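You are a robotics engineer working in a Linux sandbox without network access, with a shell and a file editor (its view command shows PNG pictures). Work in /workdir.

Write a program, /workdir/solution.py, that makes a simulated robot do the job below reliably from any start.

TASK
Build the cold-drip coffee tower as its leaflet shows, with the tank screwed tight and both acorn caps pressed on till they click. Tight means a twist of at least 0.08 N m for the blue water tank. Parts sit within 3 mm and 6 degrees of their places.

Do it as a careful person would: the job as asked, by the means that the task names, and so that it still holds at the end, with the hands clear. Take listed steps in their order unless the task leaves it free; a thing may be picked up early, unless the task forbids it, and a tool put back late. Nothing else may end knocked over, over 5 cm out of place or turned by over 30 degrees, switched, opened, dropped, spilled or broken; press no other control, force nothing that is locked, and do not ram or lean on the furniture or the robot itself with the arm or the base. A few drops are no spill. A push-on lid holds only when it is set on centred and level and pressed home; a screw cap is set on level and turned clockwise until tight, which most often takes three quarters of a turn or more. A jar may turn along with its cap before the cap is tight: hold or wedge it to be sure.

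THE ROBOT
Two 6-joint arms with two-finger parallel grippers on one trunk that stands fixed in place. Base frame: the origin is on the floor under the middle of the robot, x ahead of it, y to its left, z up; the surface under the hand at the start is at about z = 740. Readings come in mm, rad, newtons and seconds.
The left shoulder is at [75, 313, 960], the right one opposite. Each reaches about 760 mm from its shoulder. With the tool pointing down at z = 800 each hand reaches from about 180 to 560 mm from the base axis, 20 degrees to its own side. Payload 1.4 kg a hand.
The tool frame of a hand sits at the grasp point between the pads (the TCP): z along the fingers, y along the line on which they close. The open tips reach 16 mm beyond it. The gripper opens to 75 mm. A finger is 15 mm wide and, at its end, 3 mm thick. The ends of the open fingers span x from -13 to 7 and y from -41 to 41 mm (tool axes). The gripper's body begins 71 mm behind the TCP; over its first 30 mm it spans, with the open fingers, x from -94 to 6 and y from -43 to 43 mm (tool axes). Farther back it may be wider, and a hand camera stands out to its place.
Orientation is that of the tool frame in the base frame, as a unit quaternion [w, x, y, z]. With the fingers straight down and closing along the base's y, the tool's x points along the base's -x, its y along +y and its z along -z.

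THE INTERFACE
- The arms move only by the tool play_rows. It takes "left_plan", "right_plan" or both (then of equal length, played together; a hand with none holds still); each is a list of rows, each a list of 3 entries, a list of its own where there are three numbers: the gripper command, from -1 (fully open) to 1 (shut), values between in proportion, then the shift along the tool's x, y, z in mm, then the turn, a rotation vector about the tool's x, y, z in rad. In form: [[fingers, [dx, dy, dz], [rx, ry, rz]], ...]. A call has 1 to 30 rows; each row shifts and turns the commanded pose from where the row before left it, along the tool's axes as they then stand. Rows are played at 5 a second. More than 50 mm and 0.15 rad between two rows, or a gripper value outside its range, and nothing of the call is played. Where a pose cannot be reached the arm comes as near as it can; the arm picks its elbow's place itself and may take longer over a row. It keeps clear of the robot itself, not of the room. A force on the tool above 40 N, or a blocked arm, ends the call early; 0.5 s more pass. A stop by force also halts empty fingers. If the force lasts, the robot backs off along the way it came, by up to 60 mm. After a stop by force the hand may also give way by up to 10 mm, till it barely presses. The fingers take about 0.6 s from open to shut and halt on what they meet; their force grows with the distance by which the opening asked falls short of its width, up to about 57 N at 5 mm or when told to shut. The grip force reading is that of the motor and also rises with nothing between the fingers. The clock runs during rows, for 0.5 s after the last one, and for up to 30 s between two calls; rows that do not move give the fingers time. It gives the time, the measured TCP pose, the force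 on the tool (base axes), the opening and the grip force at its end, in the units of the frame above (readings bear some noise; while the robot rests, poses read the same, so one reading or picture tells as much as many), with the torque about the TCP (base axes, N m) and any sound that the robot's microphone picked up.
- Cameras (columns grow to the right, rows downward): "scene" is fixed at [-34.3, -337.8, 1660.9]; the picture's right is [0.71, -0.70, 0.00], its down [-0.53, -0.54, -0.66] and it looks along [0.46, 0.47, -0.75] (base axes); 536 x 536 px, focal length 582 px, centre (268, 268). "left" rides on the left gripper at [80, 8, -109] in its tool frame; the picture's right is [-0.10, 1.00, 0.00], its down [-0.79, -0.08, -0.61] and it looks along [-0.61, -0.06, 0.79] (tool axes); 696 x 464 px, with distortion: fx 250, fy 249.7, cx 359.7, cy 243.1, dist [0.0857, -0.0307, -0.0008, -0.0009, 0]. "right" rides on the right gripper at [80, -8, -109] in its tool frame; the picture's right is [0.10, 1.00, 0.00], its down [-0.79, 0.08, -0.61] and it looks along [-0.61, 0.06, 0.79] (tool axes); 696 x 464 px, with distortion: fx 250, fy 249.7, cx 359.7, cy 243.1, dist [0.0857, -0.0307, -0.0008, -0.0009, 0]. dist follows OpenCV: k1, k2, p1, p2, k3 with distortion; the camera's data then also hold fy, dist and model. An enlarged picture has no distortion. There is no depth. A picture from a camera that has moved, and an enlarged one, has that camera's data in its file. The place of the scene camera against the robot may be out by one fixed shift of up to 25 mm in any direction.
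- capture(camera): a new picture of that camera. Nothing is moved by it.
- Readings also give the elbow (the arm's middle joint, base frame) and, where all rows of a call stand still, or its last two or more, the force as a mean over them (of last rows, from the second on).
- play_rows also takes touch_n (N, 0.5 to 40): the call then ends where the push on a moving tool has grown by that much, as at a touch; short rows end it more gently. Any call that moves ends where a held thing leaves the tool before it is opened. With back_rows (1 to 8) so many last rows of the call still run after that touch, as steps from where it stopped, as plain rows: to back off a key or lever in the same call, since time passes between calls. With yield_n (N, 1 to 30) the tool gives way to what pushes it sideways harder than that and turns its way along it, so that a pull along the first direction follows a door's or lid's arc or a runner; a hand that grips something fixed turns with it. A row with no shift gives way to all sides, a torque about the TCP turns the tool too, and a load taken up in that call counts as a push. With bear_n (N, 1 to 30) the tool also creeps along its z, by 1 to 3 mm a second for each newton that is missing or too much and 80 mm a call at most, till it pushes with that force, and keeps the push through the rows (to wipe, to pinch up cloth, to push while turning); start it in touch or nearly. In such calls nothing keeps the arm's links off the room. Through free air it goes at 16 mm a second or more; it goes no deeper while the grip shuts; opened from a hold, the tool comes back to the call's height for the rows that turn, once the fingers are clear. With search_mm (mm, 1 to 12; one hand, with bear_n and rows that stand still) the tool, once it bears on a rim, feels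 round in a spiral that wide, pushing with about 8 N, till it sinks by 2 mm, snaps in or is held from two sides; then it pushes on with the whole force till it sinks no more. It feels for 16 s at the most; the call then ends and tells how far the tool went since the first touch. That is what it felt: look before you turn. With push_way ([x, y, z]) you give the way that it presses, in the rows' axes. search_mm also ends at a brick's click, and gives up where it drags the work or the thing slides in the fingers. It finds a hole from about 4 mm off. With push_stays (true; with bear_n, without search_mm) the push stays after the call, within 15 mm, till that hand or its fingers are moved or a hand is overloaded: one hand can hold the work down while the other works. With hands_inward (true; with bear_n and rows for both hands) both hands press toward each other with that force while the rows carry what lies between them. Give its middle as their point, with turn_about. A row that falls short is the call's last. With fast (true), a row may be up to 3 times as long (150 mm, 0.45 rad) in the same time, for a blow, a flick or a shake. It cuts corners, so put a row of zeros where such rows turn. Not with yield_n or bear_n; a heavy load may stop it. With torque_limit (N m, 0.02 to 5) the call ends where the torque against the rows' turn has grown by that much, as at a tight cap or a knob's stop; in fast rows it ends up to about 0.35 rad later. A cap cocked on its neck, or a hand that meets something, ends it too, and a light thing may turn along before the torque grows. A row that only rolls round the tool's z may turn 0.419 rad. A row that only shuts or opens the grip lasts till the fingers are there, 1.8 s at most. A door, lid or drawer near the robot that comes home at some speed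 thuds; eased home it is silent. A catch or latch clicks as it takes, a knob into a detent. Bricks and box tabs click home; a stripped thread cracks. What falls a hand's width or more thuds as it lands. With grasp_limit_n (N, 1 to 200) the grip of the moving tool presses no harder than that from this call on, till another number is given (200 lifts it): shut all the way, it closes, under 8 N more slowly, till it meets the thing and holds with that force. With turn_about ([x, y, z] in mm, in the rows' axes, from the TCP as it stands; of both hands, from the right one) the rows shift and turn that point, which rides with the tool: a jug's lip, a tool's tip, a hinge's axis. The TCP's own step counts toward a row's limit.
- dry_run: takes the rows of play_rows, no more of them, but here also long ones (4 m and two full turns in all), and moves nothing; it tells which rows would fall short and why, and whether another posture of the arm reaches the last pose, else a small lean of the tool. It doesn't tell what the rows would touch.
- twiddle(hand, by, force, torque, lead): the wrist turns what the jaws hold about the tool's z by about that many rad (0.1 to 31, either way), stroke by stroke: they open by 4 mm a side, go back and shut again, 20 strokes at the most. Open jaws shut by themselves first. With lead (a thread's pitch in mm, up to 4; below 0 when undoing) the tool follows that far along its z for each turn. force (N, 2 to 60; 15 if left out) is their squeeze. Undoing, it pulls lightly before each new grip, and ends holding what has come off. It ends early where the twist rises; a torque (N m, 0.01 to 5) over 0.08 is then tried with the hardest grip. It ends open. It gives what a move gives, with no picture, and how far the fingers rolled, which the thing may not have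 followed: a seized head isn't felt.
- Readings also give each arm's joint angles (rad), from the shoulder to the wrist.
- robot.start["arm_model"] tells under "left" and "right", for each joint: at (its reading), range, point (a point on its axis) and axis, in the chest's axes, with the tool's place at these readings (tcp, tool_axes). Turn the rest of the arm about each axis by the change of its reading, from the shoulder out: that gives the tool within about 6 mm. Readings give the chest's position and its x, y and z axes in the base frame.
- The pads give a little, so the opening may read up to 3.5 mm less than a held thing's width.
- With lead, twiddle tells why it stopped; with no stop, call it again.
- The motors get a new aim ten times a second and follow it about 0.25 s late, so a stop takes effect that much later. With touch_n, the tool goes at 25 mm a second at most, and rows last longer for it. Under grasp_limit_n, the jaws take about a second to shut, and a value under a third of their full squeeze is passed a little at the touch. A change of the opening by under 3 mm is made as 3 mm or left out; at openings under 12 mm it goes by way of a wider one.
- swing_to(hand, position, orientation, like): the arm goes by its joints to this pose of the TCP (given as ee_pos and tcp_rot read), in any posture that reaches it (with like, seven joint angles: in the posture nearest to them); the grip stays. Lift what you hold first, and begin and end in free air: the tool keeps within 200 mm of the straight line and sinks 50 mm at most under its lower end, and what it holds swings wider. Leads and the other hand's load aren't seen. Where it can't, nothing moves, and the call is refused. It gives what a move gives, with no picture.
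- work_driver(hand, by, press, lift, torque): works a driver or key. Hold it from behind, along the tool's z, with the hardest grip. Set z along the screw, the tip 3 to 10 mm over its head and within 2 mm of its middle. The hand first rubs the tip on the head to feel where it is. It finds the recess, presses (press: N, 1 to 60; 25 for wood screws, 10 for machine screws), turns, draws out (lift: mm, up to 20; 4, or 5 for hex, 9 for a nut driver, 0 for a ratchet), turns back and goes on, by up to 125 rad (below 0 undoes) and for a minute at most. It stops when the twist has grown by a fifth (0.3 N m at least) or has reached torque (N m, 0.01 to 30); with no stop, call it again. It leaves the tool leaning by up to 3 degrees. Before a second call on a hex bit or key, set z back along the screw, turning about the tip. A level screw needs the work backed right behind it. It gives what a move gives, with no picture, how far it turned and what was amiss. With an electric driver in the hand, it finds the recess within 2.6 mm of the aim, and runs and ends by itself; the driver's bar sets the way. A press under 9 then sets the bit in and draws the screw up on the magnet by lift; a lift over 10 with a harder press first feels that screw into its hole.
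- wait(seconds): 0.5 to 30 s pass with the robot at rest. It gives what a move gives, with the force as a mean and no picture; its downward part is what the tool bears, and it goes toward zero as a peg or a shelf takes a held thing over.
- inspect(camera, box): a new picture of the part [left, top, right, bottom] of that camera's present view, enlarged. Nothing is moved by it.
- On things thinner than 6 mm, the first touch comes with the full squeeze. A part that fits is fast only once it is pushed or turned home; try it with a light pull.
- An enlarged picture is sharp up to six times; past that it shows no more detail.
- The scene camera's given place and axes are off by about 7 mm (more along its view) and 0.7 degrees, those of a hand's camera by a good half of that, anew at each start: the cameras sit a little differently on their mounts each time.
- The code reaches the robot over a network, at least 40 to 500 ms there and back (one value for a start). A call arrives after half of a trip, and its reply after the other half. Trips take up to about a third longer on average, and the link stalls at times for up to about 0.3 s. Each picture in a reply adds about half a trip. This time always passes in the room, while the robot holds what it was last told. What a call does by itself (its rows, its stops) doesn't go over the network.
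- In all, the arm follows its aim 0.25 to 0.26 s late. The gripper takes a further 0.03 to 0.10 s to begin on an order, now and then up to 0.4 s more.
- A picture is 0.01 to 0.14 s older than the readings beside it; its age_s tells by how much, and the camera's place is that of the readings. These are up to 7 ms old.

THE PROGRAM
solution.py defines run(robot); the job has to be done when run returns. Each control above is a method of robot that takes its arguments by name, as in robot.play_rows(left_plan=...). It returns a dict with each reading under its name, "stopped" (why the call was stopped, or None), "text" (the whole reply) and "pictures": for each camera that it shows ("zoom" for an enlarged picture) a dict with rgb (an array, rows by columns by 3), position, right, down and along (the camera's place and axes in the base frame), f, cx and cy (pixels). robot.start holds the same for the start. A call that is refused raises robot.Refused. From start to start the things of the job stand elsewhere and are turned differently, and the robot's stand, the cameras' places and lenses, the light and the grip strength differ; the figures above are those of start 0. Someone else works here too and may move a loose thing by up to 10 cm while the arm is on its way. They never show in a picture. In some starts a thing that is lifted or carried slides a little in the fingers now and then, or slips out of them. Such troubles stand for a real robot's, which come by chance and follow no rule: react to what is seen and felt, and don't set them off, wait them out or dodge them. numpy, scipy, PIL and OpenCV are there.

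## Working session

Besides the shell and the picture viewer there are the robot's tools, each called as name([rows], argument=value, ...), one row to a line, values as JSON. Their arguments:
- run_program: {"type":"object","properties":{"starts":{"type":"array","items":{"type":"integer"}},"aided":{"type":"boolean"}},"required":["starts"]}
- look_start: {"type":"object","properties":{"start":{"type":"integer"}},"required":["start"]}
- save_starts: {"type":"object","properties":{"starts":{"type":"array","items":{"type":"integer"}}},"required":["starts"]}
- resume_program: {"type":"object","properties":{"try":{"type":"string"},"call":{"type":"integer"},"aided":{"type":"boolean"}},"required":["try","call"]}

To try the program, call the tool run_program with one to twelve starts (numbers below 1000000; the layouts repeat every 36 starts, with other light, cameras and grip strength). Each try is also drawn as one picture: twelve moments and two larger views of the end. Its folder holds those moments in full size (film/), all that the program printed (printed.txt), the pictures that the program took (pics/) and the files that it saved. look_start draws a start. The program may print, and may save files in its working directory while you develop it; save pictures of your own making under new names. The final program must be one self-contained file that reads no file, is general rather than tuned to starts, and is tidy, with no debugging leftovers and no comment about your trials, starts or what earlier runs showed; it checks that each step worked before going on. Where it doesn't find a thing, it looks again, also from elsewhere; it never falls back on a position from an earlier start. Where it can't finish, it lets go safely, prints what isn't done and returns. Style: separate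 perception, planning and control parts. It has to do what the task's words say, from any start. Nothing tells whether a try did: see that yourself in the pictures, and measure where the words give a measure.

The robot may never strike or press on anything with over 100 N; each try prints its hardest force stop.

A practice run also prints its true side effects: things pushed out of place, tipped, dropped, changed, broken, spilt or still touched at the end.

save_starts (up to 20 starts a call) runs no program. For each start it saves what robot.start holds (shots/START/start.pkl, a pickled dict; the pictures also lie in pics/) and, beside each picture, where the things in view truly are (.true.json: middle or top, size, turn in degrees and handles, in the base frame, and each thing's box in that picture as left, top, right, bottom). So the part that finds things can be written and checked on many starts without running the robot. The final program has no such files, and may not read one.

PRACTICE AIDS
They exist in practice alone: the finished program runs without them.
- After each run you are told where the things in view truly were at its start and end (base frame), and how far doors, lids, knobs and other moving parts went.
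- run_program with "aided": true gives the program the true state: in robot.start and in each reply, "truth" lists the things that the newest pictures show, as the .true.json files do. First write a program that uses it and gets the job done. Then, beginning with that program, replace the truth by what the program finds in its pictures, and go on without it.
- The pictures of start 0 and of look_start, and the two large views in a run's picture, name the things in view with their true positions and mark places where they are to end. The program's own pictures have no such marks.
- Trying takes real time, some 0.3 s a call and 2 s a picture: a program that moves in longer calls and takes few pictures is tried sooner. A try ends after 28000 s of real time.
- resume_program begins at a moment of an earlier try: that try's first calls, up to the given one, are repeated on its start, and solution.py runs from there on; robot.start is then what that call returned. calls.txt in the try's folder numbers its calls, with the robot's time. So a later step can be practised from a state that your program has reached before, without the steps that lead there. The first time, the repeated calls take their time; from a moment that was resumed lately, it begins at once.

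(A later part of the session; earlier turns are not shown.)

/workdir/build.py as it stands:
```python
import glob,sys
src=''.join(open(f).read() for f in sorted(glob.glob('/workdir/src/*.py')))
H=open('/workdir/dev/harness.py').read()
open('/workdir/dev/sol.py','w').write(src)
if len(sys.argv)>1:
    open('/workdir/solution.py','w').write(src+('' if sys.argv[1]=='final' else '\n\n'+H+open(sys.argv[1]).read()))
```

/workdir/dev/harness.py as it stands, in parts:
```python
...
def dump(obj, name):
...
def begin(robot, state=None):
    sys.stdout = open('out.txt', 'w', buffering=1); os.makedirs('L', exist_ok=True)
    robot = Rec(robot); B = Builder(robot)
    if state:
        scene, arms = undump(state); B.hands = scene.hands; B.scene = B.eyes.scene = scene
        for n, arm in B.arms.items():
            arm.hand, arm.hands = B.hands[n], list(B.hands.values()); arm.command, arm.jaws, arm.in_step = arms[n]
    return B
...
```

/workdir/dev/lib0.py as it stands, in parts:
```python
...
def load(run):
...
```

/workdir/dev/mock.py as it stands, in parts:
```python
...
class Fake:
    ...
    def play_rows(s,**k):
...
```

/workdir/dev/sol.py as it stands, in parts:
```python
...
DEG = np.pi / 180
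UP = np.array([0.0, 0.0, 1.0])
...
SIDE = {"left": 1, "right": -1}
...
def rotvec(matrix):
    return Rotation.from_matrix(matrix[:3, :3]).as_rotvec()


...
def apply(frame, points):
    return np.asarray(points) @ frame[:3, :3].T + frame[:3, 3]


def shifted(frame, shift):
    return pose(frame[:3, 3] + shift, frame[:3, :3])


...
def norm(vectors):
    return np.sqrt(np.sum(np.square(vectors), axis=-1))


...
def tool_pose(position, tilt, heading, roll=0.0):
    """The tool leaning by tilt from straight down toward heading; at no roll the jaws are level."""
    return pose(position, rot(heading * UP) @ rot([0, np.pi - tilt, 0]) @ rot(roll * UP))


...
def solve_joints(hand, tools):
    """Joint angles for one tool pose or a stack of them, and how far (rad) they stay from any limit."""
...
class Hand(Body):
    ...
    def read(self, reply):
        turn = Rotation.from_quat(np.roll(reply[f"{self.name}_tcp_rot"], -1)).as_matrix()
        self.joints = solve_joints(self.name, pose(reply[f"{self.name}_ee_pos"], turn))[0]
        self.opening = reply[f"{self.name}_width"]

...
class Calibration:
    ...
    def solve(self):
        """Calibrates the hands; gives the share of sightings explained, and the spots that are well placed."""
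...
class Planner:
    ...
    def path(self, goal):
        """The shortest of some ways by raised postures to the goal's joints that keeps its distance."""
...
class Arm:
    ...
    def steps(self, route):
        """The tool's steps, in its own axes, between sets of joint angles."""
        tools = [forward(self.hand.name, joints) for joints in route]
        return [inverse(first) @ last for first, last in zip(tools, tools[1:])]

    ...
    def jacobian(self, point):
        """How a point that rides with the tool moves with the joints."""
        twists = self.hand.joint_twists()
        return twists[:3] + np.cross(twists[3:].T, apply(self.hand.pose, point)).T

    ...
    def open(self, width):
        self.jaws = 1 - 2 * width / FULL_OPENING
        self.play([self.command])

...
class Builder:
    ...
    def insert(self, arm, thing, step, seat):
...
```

View /workdir/tmp/m.png

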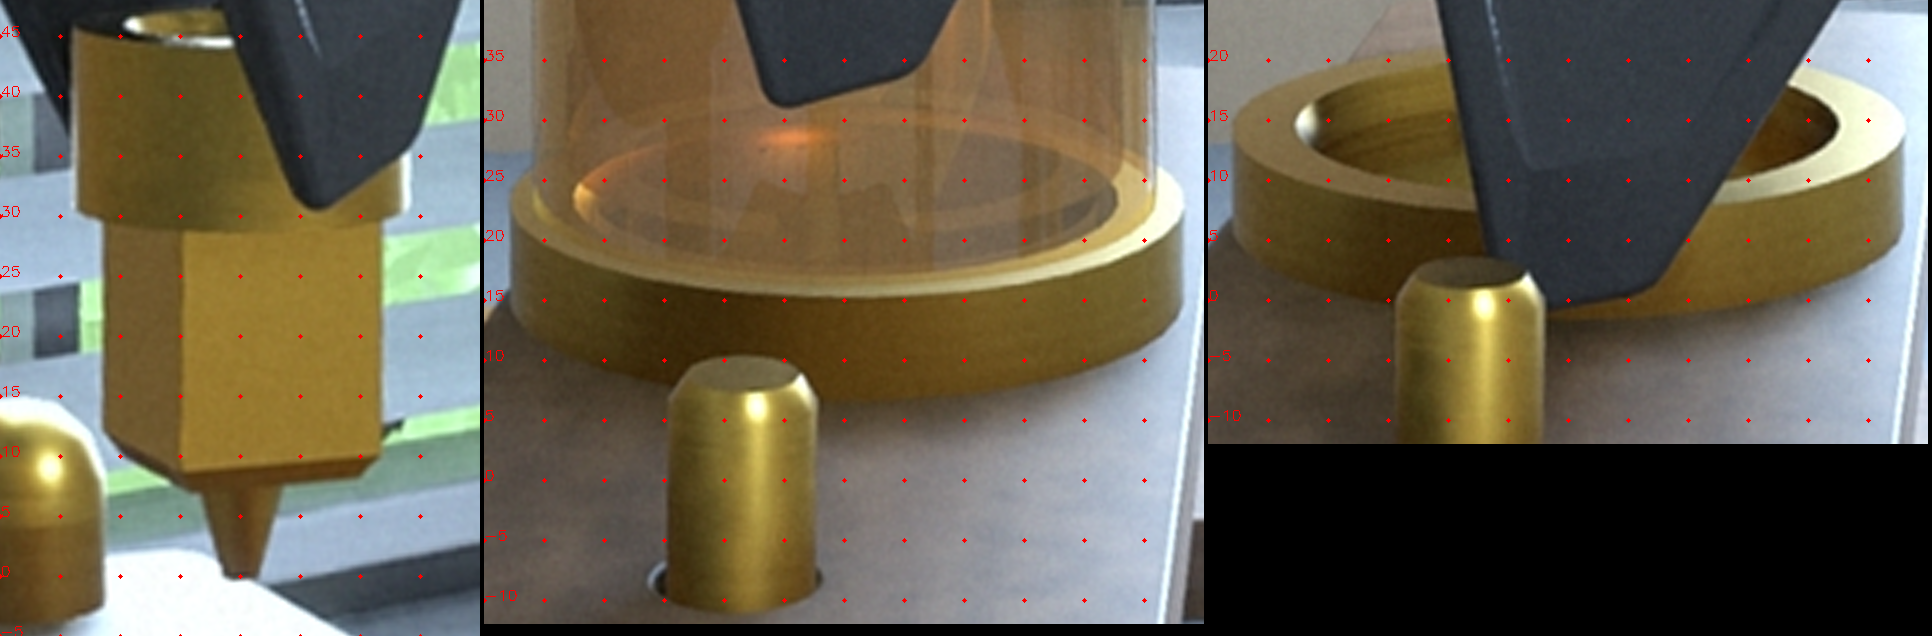

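```bash
cd /workdir && cat > dev/e2.py <<'E'
def run(robot):
    B = begin(robot)
    A = B.arms; R = A['left'].robot; point = np.array([8., 0, 25])
    def both(routes, tag):
        kw = {}
        for n, route in routes.items():
            a = A[n]; kw[n + '_plan'] = [[0.0, s[:3, 3].tolist(), rotvec(s).tolist()] for s in a.steps([a.command, *route])]; a.command = route[-1]
        R.tag = dict(what=tag, cmd={n: a.command for n, a in A.items()}); r = R.play_rows(**kw)
        for a in A.values(): a.hand.read(r)
    V = dict(A=([1,1,1,8,8,8], 0.8, 2.5, 1), B=([1,1,1,8,8,8], 0.45, 2.5, 1), C=([1,1,1,1,1,1], 0.45, 2.5, 1), D=([1,1,1,0,0,0], 0.45, 2.5, 1),
             E=([0,1,0,1,1,0], 0.45, 2.5, 1), F=([1,1,1,1,1,1], 0.45, 2.5, 3), G=([1,0.02,1,1,0,0], 0.45, 2.5, 1))
    for z, tilt in ((985, 25), (900, 25)):
        for v, (w, gain, step, rows) in V.items():
            goal = {n: tool_pose((470, 200 * SIDE[n], z), tilt * DEG, -10 * DEG * SIDE[n]) for n in A}
            q = {n: solve_joints(n, goal[n])[0] for n in A}; q0 = {n: solve_joints(n, shifted(goal[n], 25 * UP))[0] for n in A}
            k = 20 if v == 'A' else 6
            both({n: [*np.linspace(A[n].command, q0[n], k)[1:], *np.linspace(q0[n], q[n], 4)[1:]] for n in A}, 'go')
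            out = {n: [] for n in A}
            for i in range(15):
                routes = {}
                for n, a in A.items():
                    miss = apply(goal[n], point) - apply(a.hand.pose, point); out[n].append(-miss)
                    J = a.jacobian(point); G = J.T * np.array(w)[:, None]
                    routes[n] = list(np.linspace(a.command, a.command + G @ np.linalg.solve(J @ G, np.r_[gain * miss[:2], -step]), rows + 1)[1:])
                both(routes, v)
            pickle.dump((z, v, out), open('res.pkl', 'ab'))
E
python3 build.py dev/e2.py
```

```text
(no output)
```

run_program(starts=[8,9,2])

```text
start 8: the program ran to its end; ended at 252 s after 224 calls; force stops 0; side effects: none; picture: runs/014_start8/film.png
truly, at the start (base frame, mm): tower base middle [494.0, 203.0, 753.0], turned -108.0 degrees; cork pad middle [337.0, 610.0, 756.0], turned -89.0 degrees; small carafe middle [329.0, 480.0, 770.0], turned -82.0 degrees; carafe funnel middle [446.0, 365.0, 750.0], turned -111.0 degrees; two-pin post middle [601.0, 19.0, 809.0], turned -92.0 degrees; two-pin post middle [599.0, -41.0, 809.0], turned -92.0 degrees; round-hole shelf middle [489.0, 508.0, 757.0], turned -100.0 degrees; brass collar middle [365.0, 328.0, 747.0], turned -75.0 degrees; amber brew cup middle [355.0, 217.0, 770.0], turned -85.0 degrees; stemmed filter middle [358.0, 129.0, 765.0], turned -75.0 degrees; drip dish middle [356.0, 57.0, 747.0], turned -118.0 degrees; socket post middle [597.0, -101.0, 798.0], turned -92.0 degrees; socket post middle [594.0, -161.0, 798.0], turned -92.0 degrees; square-hole shelf middle [580.0, 492.0, 757.0], turned -100.0 degrees; drip valve middle [505.0, 52.0, 772.0], turned -111.0 degrees; tank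 lid middle [425.0, -206.0, 752.0], turned -122.0 degrees
truly, at the end (base frame, mm): tower base middle [494.0, 203.0, 753.0], turned -108.0 degrees; cork pad middle [337.0, 610.0, 756.0], turned -89.0 degrees; small carafe middle [329.0, 480.0, 770.0], turned -82.0 degrees; carafe funnel middle [446.0, 365.0, 750.0], turned -111.0 degrees; two-pin post middle [601.0, 19.0, 809.0], turned -92.0 degrees; two-pin post middle [599.0, -41.0, 809.0], turned -92.0 degrees; round-hole shelf middle [489.0, 508.0, 757.0], turned -100.0 degrees; brass collar middle [365.0, 328.0, 747.0], turned -75.0 degrees; amber brew cup middle [355.0, 217.0, 770.0], turned -85.0 degrees; stemmed filter middle [358.0, 129.0, 765.0], turned -75.0 degrees; drip dish middle [356.0, 57.0, 747.0], turned -118.0 degrees; socket post middle [597.0, -101.0, 798.0], turned -92.0 degrees; socket post middle [594.0, -161.0, 798.0], turned -92.0 degrees; square-hole shelf middle [580.0, 492.0, 757.0], turned -100.0 degrees; drip valve middle [505.0, 52.0, 772.0], turned -111.0 degrees; tank lid middle [425.0, -206.0, 752.0], turned -122.0 degrees

start 9: the program ran to its end; ended at 214 s after 224 calls; force stops 0; side effects: none; picture: runs/014_start9/film.png
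truly, at the start (base frame, mm): tower base middle [489.0, 217.0, 753.0], turned -82.0 degrees; cork pad middle [384.0, 612.0, 756.0], turned -79.0 degrees; small carafe middle [400.0, 477.0, 770.0], turned -79.0 degrees; carafe funnel middle [483.0, 356.0, 750.0], turned -90.0 degrees; two-pin post middle [642.0, 77.0, 809.0], turned -93.0 degrees; two-pin post middle [639.0, 17.0, 809.0], turned -93.0 degrees; round-hole shelf middle [508.0, 489.0, 757.0], turned -102.0 degrees; brass collar middle [358.0, 303.0, 747.0], turned -87.0 degrees; amber brew cup middle [362.0, 217.0, 770.0], turned -83.0 degrees; stemmed filter middle [351.0, 151.0, 765.0], turned -80.0 degrees; drip dish middle [413.0, 49.0, 747.0], turned -119.0 degrees; socket post middle [636.0, -43.0, 798.0], turned -93.0 degrees; socket post middle [633.0, -103.0, 798.0], turned -93.0 degrees; square-hole shelf middle [599.0, 470.0, 757.0], turned -102.0 degrees; tank lid middle [512.0, -198.0, 752.0], turned -110.0 degrees; acorn cap middle [506.0, -101.0, 750.0], turned -85.0 degrees
truly, at the end (base frame, mm): tower base middle [489.0, 217.0, 753.0], turned -82.0 degrees; cork pad middle [384.0, 612.0, 756.0], turned -79.0 degrees; small carafe middle [400.0, 477.0, 770.0], turned -79.0 degrees; carafe funnel middle [483.0, 356.0, 750.0], turned -90.0 degrees; two-pin post middle [642.0, 77.0, 809.0], turned -93.0 degrees; two-pin post middle [639.0, 17.0, 809.0], turned -93.0 degrees; round-hole shelf middle [508.0, 489.0, 757.0], turned -102.0 degrees; brass collar middle [358.0, 303.0, 747.0], turned -87.0 degrees; amber brew cup middle [362.0, 217.0, 770.0], turned -83.0 degrees; stemmed filter middle [351.0, 151.0, 765.0], turned -80.0 degrees; drip dish middle [413.0, 49.0, 747.0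], turned -119.0 degrees; socket post middle [636.0, -43.0, 798.0], turned -93.0 degrees; socket post middle [633.0, -103.0, 798.0], turned -93.0 degrees; square-hole shelf middle [599.0, 470.0, 757.0], turned -102.0 degrees; drip valve middle [493.0, 63.0, 772.0], turned -89.0 degrees; tank lid middle [512.0, -198.0, 752.0], turned -110.0 degrees

start 2: the program ran to its end; ended at 211 s after 224 calls; force stops 0; side effects: none; picture: runs/014_start2/film.png
truly, at the start (base frame, mm): tower base middle [538.0, 176.0, 753.0], turned -119.0 degrees; cork pad middle [409.0, 579.0, 756.0], turned -118.0 degrees; small carafe middle [396.0, 490.0, 770.0], turned -115.0 degrees; carafe funnel middle [356.0, 390.0, 750.0], turned -74.0 degrees; two-pin post middle [646.0, 20.0, 809.0], turned -93.0 degrees; two-pin post middle [642.0, -40.0, 809.0], turned -93.0 degrees; round-hole shelf middle [500.0, 432.0, 757.0], turned -84.0 degrees; brass collar middle [365.0, 308.0, 747.0], turned -86.0 degrees; amber brew cup middle [378.0, 223.0, 770.0], turned -78.0 degrees; stemmed filter middle [381.0, 151.0, 765.0], turned -115.0 degrees; drip dish middle [391.0, 43.0, 747.0], turned -66.0 degrees; socket post middle [639.0, -100.0, 798.0], turned -93.0 degrees; socket post middle [636.0, -160.0, 798.0], turned -93.0 degrees; square-hole shelf middle [593.0, 442.0, 757.0], turned -84.0 degrees; drip valve middle [494.0, 2.0, 772.0], turned -85.0 degrees; tank lid middle [335.0, -105.0, 752.0], turned -118.0 degrees
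truly, at the end (base frame, mm): tower base middle [538.0, 176.0, 753.0], turned -119.0 degrees; cork pad middle [409.0, 579.0, 756.0], turned -118.0 degrees; small carafe middle [396.0, 490.0, 770.0], turned -115.0 degrees; carafe funnel middle [356.0, 390.0, 750.0], turned -74.0 degrees; two-pin post middle [646.0, 20.0, 809.0], turned -93.0 degrees; two-pin post middle [642.0, -40.0, 809.0], turned -93.0 degrees; round-hole shelf middle [500.0, 432.0, 757.0], turned -84.0 degrees; brass collar middle [365.0, 308.0, 747.0], turned -86.0 degrees; amber brew cup middle [378.0, 223.0, 770.0], turned -78.0 degrees; stemmed filter middle [381.0, 151.0, 765.0], turned -115.0 degrees; drip dish middle [391.0, 43.0, 747.0], turned -66.0 degrees; socket post middle [639.0, -100.0, 798.0], turned -93.0 degrees; socket post middle [636.0, -160.0, 798.0], turned -93.0 degrees; square-hole shelf middle [593.0, 442.0, 757.0], turned -84.0 degrees; drip valve middle [494.0, 2.0, 772.0], turned -85.0 degrees; tank lid middle [335.0, -105.0, 752.0], turned -118.0 degrees
```

```bash
cd /workdir && cat > tmp/t.py <<'E'
import pickle,glob,numpy as np,collections
np.set_printoptions(precision=2,suppress=True,linewidth=200)
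D=collections.defaultdict(list)
for f in sorted(glob.glob('runs/014_*/res.pkl')):
    f=open(f,'rb')
    while True:
        try: z,v,o=pickle.load(f)
        except EOFError: break
        D[z,v]+=list(o.values())
for k,v in D.items():
    v=np.array(v);e=v[:,4:,:2];dz=np.diff(v[:,:,2],axis=1)
    print(k,'rms',np.sqrt((e**2).mean((0,1))),'max',np.abs(e).max((0,1)),'dz sd %.2f max %.1f'%(dz.std(),-dz.min()),'first',np.sqrt((v[:,0]**2).mean(0)))
E
python3 tmp/t.py
```

```text
(985, 'A') rms [0.9  0.45] max [2.11 1.17] dz sd 1.54 max 6.7 first [0.73 1.97 2.48]
(985, 'B') rms [0.54 0.33] max [1.64 0.97] dz sd 1.59 max 6.0 first [0.57 0.46 3.57]
(985, 'C') rms [0.65 0.31] max [1.51 0.83] dz sd 1.49 max 4.8 first [0.79 0.6  4.01]
(985, 'D') rms [0.61 0.32] max [1.47 0.84] dz sd 1.36 max 5.3 first [0.71 0.22 4.22]
(985, 'E') rms [0.58 0.45] max [1.65 1.17] dz sd 1.56 max 5.8 first [0.53 0.59 3.31]
(985, 'F') rms [0.53 0.35] max [1.17 1.18] dz sd 1.45 max 5.8 first [0.32 0.3  3.17]
(985, 'G') rms [0.56 0.33] max [1.47 0.99] dz sd 1.06 max 4.5 first [1.13 0.57 3.83]
(900, 'A') rms [0.75 0.37] max [2.07 0.97] dz sd 1.42 max 7.1 first [1.72 1.02 5.38]
(900, 'B') rms [0.93 0.47] max [2.53 1.1 ] dz sd 1.50 max 6.3 first [2.04 0.65 3.31]
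(900, 'C') rms [0.73 0.42] max [1.78 1.08] dz sd 1.39 max 6.1 first [2.08 0.86 3.6 ]
(900, 'D') rms [0.91 0.37] max [2.68 0.91] dz sd 1.15 max 5.3 first [2.1  0.77 3.68]
(900, 'E') rms [0.77 0.42] max [1.8  1.22] dz sd 1.37 max 5.5 first [2.49 0.79 3.89]
(900, 'F') rms [0.89 0.49] max [1.94 1.34] dz sd 1.50 max 5.7 first [2.49 0.67 3.22]
(900, 'G') rms [0.71 0.37] max [1.91 0.86] dz sd 1.37 max 5.9 first [2.23 1.32 3.68]
```

```bash
cd /workdir && cat > dev/events.py <<'E'
# things that moved while no hand was shut on them
import sys,glob; sys.path.insert(0,'/workdir/dev')
import lib0,numpy as np
for run in sorted(glob.glob('/workdir/runs/%s*'%sys.argv[1])):
    L=lib0.load(run);last={};print(run.split('/')[-1])
    for n,e in enumerate(L):
        r=e['r']
        if 'left_ee_pos' in r: S=r
        T=r.get('truth') or []
        for t in T:
            if 'post' in t['name'] or 'cap' in t['name']: continue
            c=np.array(t['centre']);d=min(np.linalg.norm(c-S[h+'_ee_pos']) for h in ('left','right'))
            if t['name'] in last:
                m,c0,d0=last[t['name']]
                if np.linalg.norm(c-c0)>8 and d>60: print('  ',t['name'],'calls',m,n,c0,c,'tilt',t['tilt'],'hand dist %.0f > %.0f'%(d0,d),'t',S['time_s'],(e['tag'] or {}).get('where',[])[-6:-2])
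            last[t['name']]=(n,c,d)
E
python3 dev/events.py 012; python3 dev/events.py 011; python3 dev/events.py 008
```

```text
012_start2
   square-hole shelf calls 498 499 [538. 176. 951.] [548. 174. 952.] tilt 3 hand dist 70 > 67 t 640.0 ['build', 'insert', 'slide', 'trace']
   square-hole shelf calls 514 515 [549. 174. 952.] [539. 176. 951.] tilt 0 hand dist 65 > 88 t 663.2 ['build', 'let_go', 'slide', 'trace']
   amber brew cup calls 539 540 [540. 177. 874.] [547. 173. 874.] tilt 4 hand dist 131 > 127 t 696.3 ['build', 'insert', 'slide', 'trace']
   stemmed filter calls 539 540 [541. 177. 873.] [548. 173. 873.] tilt 4 hand dist 133 > 128 t 696.3 ['build', 'insert', 'slide', 'trace']
   drip dish calls 539 540 [540. 176. 905.] [549. 172. 906.] tilt 4 hand dist 105 > 101 t 696.3 ['build', 'insert', 'slide', 'trace']
   square-hole shelf calls 539 540 [539. 176. 951.] [552. 170. 951.] tilt 4 hand dist 74 > 71 t 696.3 ['build', 'insert', 'slide', 'trace']
   amber brew cup calls 542 543 [547. 173. 874.] [540. 177. 874.] tilt 0 hand dist 127 > 130 t 698.9 ['insert', 'steer', 'slide', 'trace']
   stemmed filter calls 542 543 [548. 173. 873.] [541. 177. 873.] tilt 0 hand dist 128 > 131 t 698.9 ['insert', 'steer', 'slide', 'trace']
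   drip dish calls 542 543 [549. 172. 906.] [540. 176. 905.] tilt 0 hand dist 101 > 104 t 698.9 ['insert', 'steer', 'slide', 'trace']
   square-hole shelf calls 542 543 [552. 170. 951.] [539. 176. 951.] tilt 0 hand dist 71 > 73 t 698.9 ['insert', 'steer', 'slide', 'trace']
   amber brew cup calls 552 553 [540. 177. 874.] [548. 173. 874.] tilt 5 hand dist 131 > 127 t 708.2 ['build', 'insert', 'slide', 'trace']
   stemmed filter calls 552 553 [541. 177. 873.] [548. 173. 873.] tilt 5 hand dist 132 > 128 t 708.2 ['build', 'insert', 'slide', 'trace']
   drip dish calls 552 553 [540. 177. 905.] [550. 171. 906.] tilt 5 hand dist 105 > 100 t 708.2 ['build', 'insert', 'slide', 'trace']
   square-hole shelf calls 552 553 [539. 176. 951.] [553. 169. 951.] tilt 5 hand dist 73 > 71 t 708.2 ['build', 'insert', 'slide', 'trace']
   amber brew cup calls 555 556 [548. 173. 874.] [540. 177. 874.] tilt 0 hand dist 127 > 129 t 710.6 ['insert', 'steer', 'slide', 'trace']
   stemmed filter calls 555 556 [548. 173. 873.] [541. 177. 873.] tilt 0 hand dist 128 > 130 t 710.6 ['insert', 'steer', 'slide', 'trace']
   drip dish calls 555 556 [550. 171. 906.] [540. 177. 905.] tilt 0 hand dist 100 > 103 t 710.6 ['insert', 'steer', 'slide', 'trace']
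   square-hole shelf calls 555 556 [553. 169. 951.] [539. 176. 951.] tilt 0 hand dist 71 > 71 t 710.6 ['insert', 'steer', 'slide', 'trace']
   drip dish calls 564 565 [540. 176. 905.] [548. 172. 906.] tilt 4 hand dist 103 > 100 t 719.0 ['build', 'insert', 'slide', 'trace']
   square-hole shelf calls 564 565 [539. 176. 951.] [550. 170. 951.] tilt 4 hand dist 72 > 70 t 719.0 ['build', 'insert', 'slide', 'trace']
012_start5
   brass collar calls 239 240 [379. 313. 747.] [442. 299. 748.] tilt 0 hand dist 247 > 112 t 368.4 ['fetch', 'pick', 'go', 'travel']
012_start8
   round-hole shelf calls 630 631 [495. 204. 855.] [503. 201. 855.] tilt 5 hand dist 151 > 139 t 926.4 ['build', 'insert', 'slide', 'trace']
   brass collar calls 630 631 [495. 204. 860.] [503. 202. 861.] tilt 5 hand dist 146 > 133 t 926.4 ['build', 'insert', 'slide', 'trace']
   amber brew cup calls 630 631 [494. 205. 874.] [504. 202. 874.] tilt 5 hand dist 132 > 120 t 926.4 ['build', 'insert', 'slide', 'trace']
   stemmed filter calls 630 631 [494. 206. 873.] [504. 203. 873.] tilt 5 hand dist 133 > 121 t 926.4 ['build', 'insert', 'slide', 'trace']
   drip dish calls 630 631 [494. 205. 905.] [507. 201. 906.] tilt 5 hand dist 101 > 88 t 926.4 ['build', 'insert', 'slide', 'trace']
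   round-hole shelf calls 633 634 [503. 201. 855.] [495. 204. 855.] tilt 0 hand dist 139 > 151 t 929.9 ['insert', 'steer', 'slide', 'trace']
   brass collar calls 633 634 [503. 202. 861.] [495. 205. 860.] tilt 0 hand dist 133 > 146 t 929.9 ['insert', 'steer', 'slide', 'trace']
   amber brew cup calls 633 634 [504. 202. 874.] [494. 205. 874.] tilt 0 hand dist 120 > 132 t 929.9 ['insert', 'steer', 'slide', 'trace']
   stemmed filter calls 633 634 [504. 203. 873.] [494. 206. 873.] tilt 0 hand dist 121 > 133 t 929.9 ['insert', 'steer', 'slide', 'trace']
   drip dish calls 633 634 [507. 201. 906.] [494. 205. 905.] tilt 0 hand dist 88 > 101 t 929.9 ['insert', 'steer', 'slide', 'trace']
   round-hole shelf calls 652 653 [495. 204. 855.] [505. 201. 855.] tilt 7 hand dist 152 > 139 t 951.0 ['build', 'insert', 'slide', 'trace']
   brass collar calls 652 653 [495. 205. 860.] [506. 201. 861.] tilt 7 hand dist 147 > 133 t 951.0 ['build', 'insert', 'slide', 'trace']
   amber brew cup calls 652 653 [494. 205. 874.] [507. 201. 874.] tilt 7 hand dist 133 > 120 t 951.0 ['build', 'insert', 'slide', 'trace']
   stemmed filter calls 652 653 [494. 206. 873.] [507. 202. 873.] tilt 7 hand dist 134 > 121 t 951.0 ['build', 'insert', 'slide', 'trace']
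   drip dish calls 652 653 [494. 205. 905.] [510. 200. 905.] tilt 7 hand dist 102 > 89 t 951.0 ['build', 'insert', 'slide', 'trace']
   round-hole shelf calls 655 656 [506. 201. 855.] [495. 204. 855.] tilt 0 hand dist 139 > 151 t 954.8 ['insert', 'steer', 'slide', 'trace']
   brass collar calls 655 656 [506. 201. 861.] [495. 204. 860.] tilt 0 hand dist 133 > 146 t 954.8 ['insert', 'steer', 'slide', 'trace']
   amber brew cup calls 655 656 [507. 201. 874.] [494. 205. 874.] tilt 0 hand dist 120 > 132 t 954.8 ['insert', 'steer', 'slide', 'trace']
   stemmed filter calls 655 656 [507. 202. 873.] [494. 206. 873.] tilt 0 hand dist 121 > 133 t 954.8 ['insert', 'steer', 'slide', 'trace']
   drip dish calls 655 656 [510. 200. 905.] [494. 205. 905.] tilt 0 hand dist 89 > 101 t 954.8 ['insert', 'steer', 'slide', 'trace']
   round-hole shelf calls 664 665 [495. 204. 855.] [506. 201. 855.] tilt 7 hand dist 150 > 138 t 966.3 ['build', 'insert', 'slide', 'trace']
   brass collar calls 664 665 [495. 204. 860.] [506. 201. 861.] tilt 7 hand dist 145 > 132 t 966.3 ['build', 'insert', 'slide', 'trace']
   amber brew cup calls 664 665 [494. 205. 874.] [507. 201. 874.] tilt 7 hand dist 131 > 119 t 966.3 ['build', 'insert', 'slide', 'trace']
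   stemmed filter calls 664 665 [494. 206. 873.] [507. 202. 873.] tilt 7 hand dist 132 > 120 t 966.3 ['build', 'insert', 'slide', 'trace']
   drip dish calls 664 665 [494. 205. 905.] [511. 200. 905.] tilt 7 hand dist 100 > 88 t 966.3 ['build', 'insert', 'slide', 'trace']
012_start9
   round-hole shelf calls 377 378 [490. 216. 855.] [499. 216. 855.] tilt 6 hand dist 79 > 69 t 464.5 ['build', 'insert', 'slide', 'trace']
011_start1
011_start11
011_start8
011_start9
008_start10
008_start11
008_start12
008_start13
008_start2
008_start3
008_start4
008_start5
008_start6
008_start7
008_start8
008_start9
```

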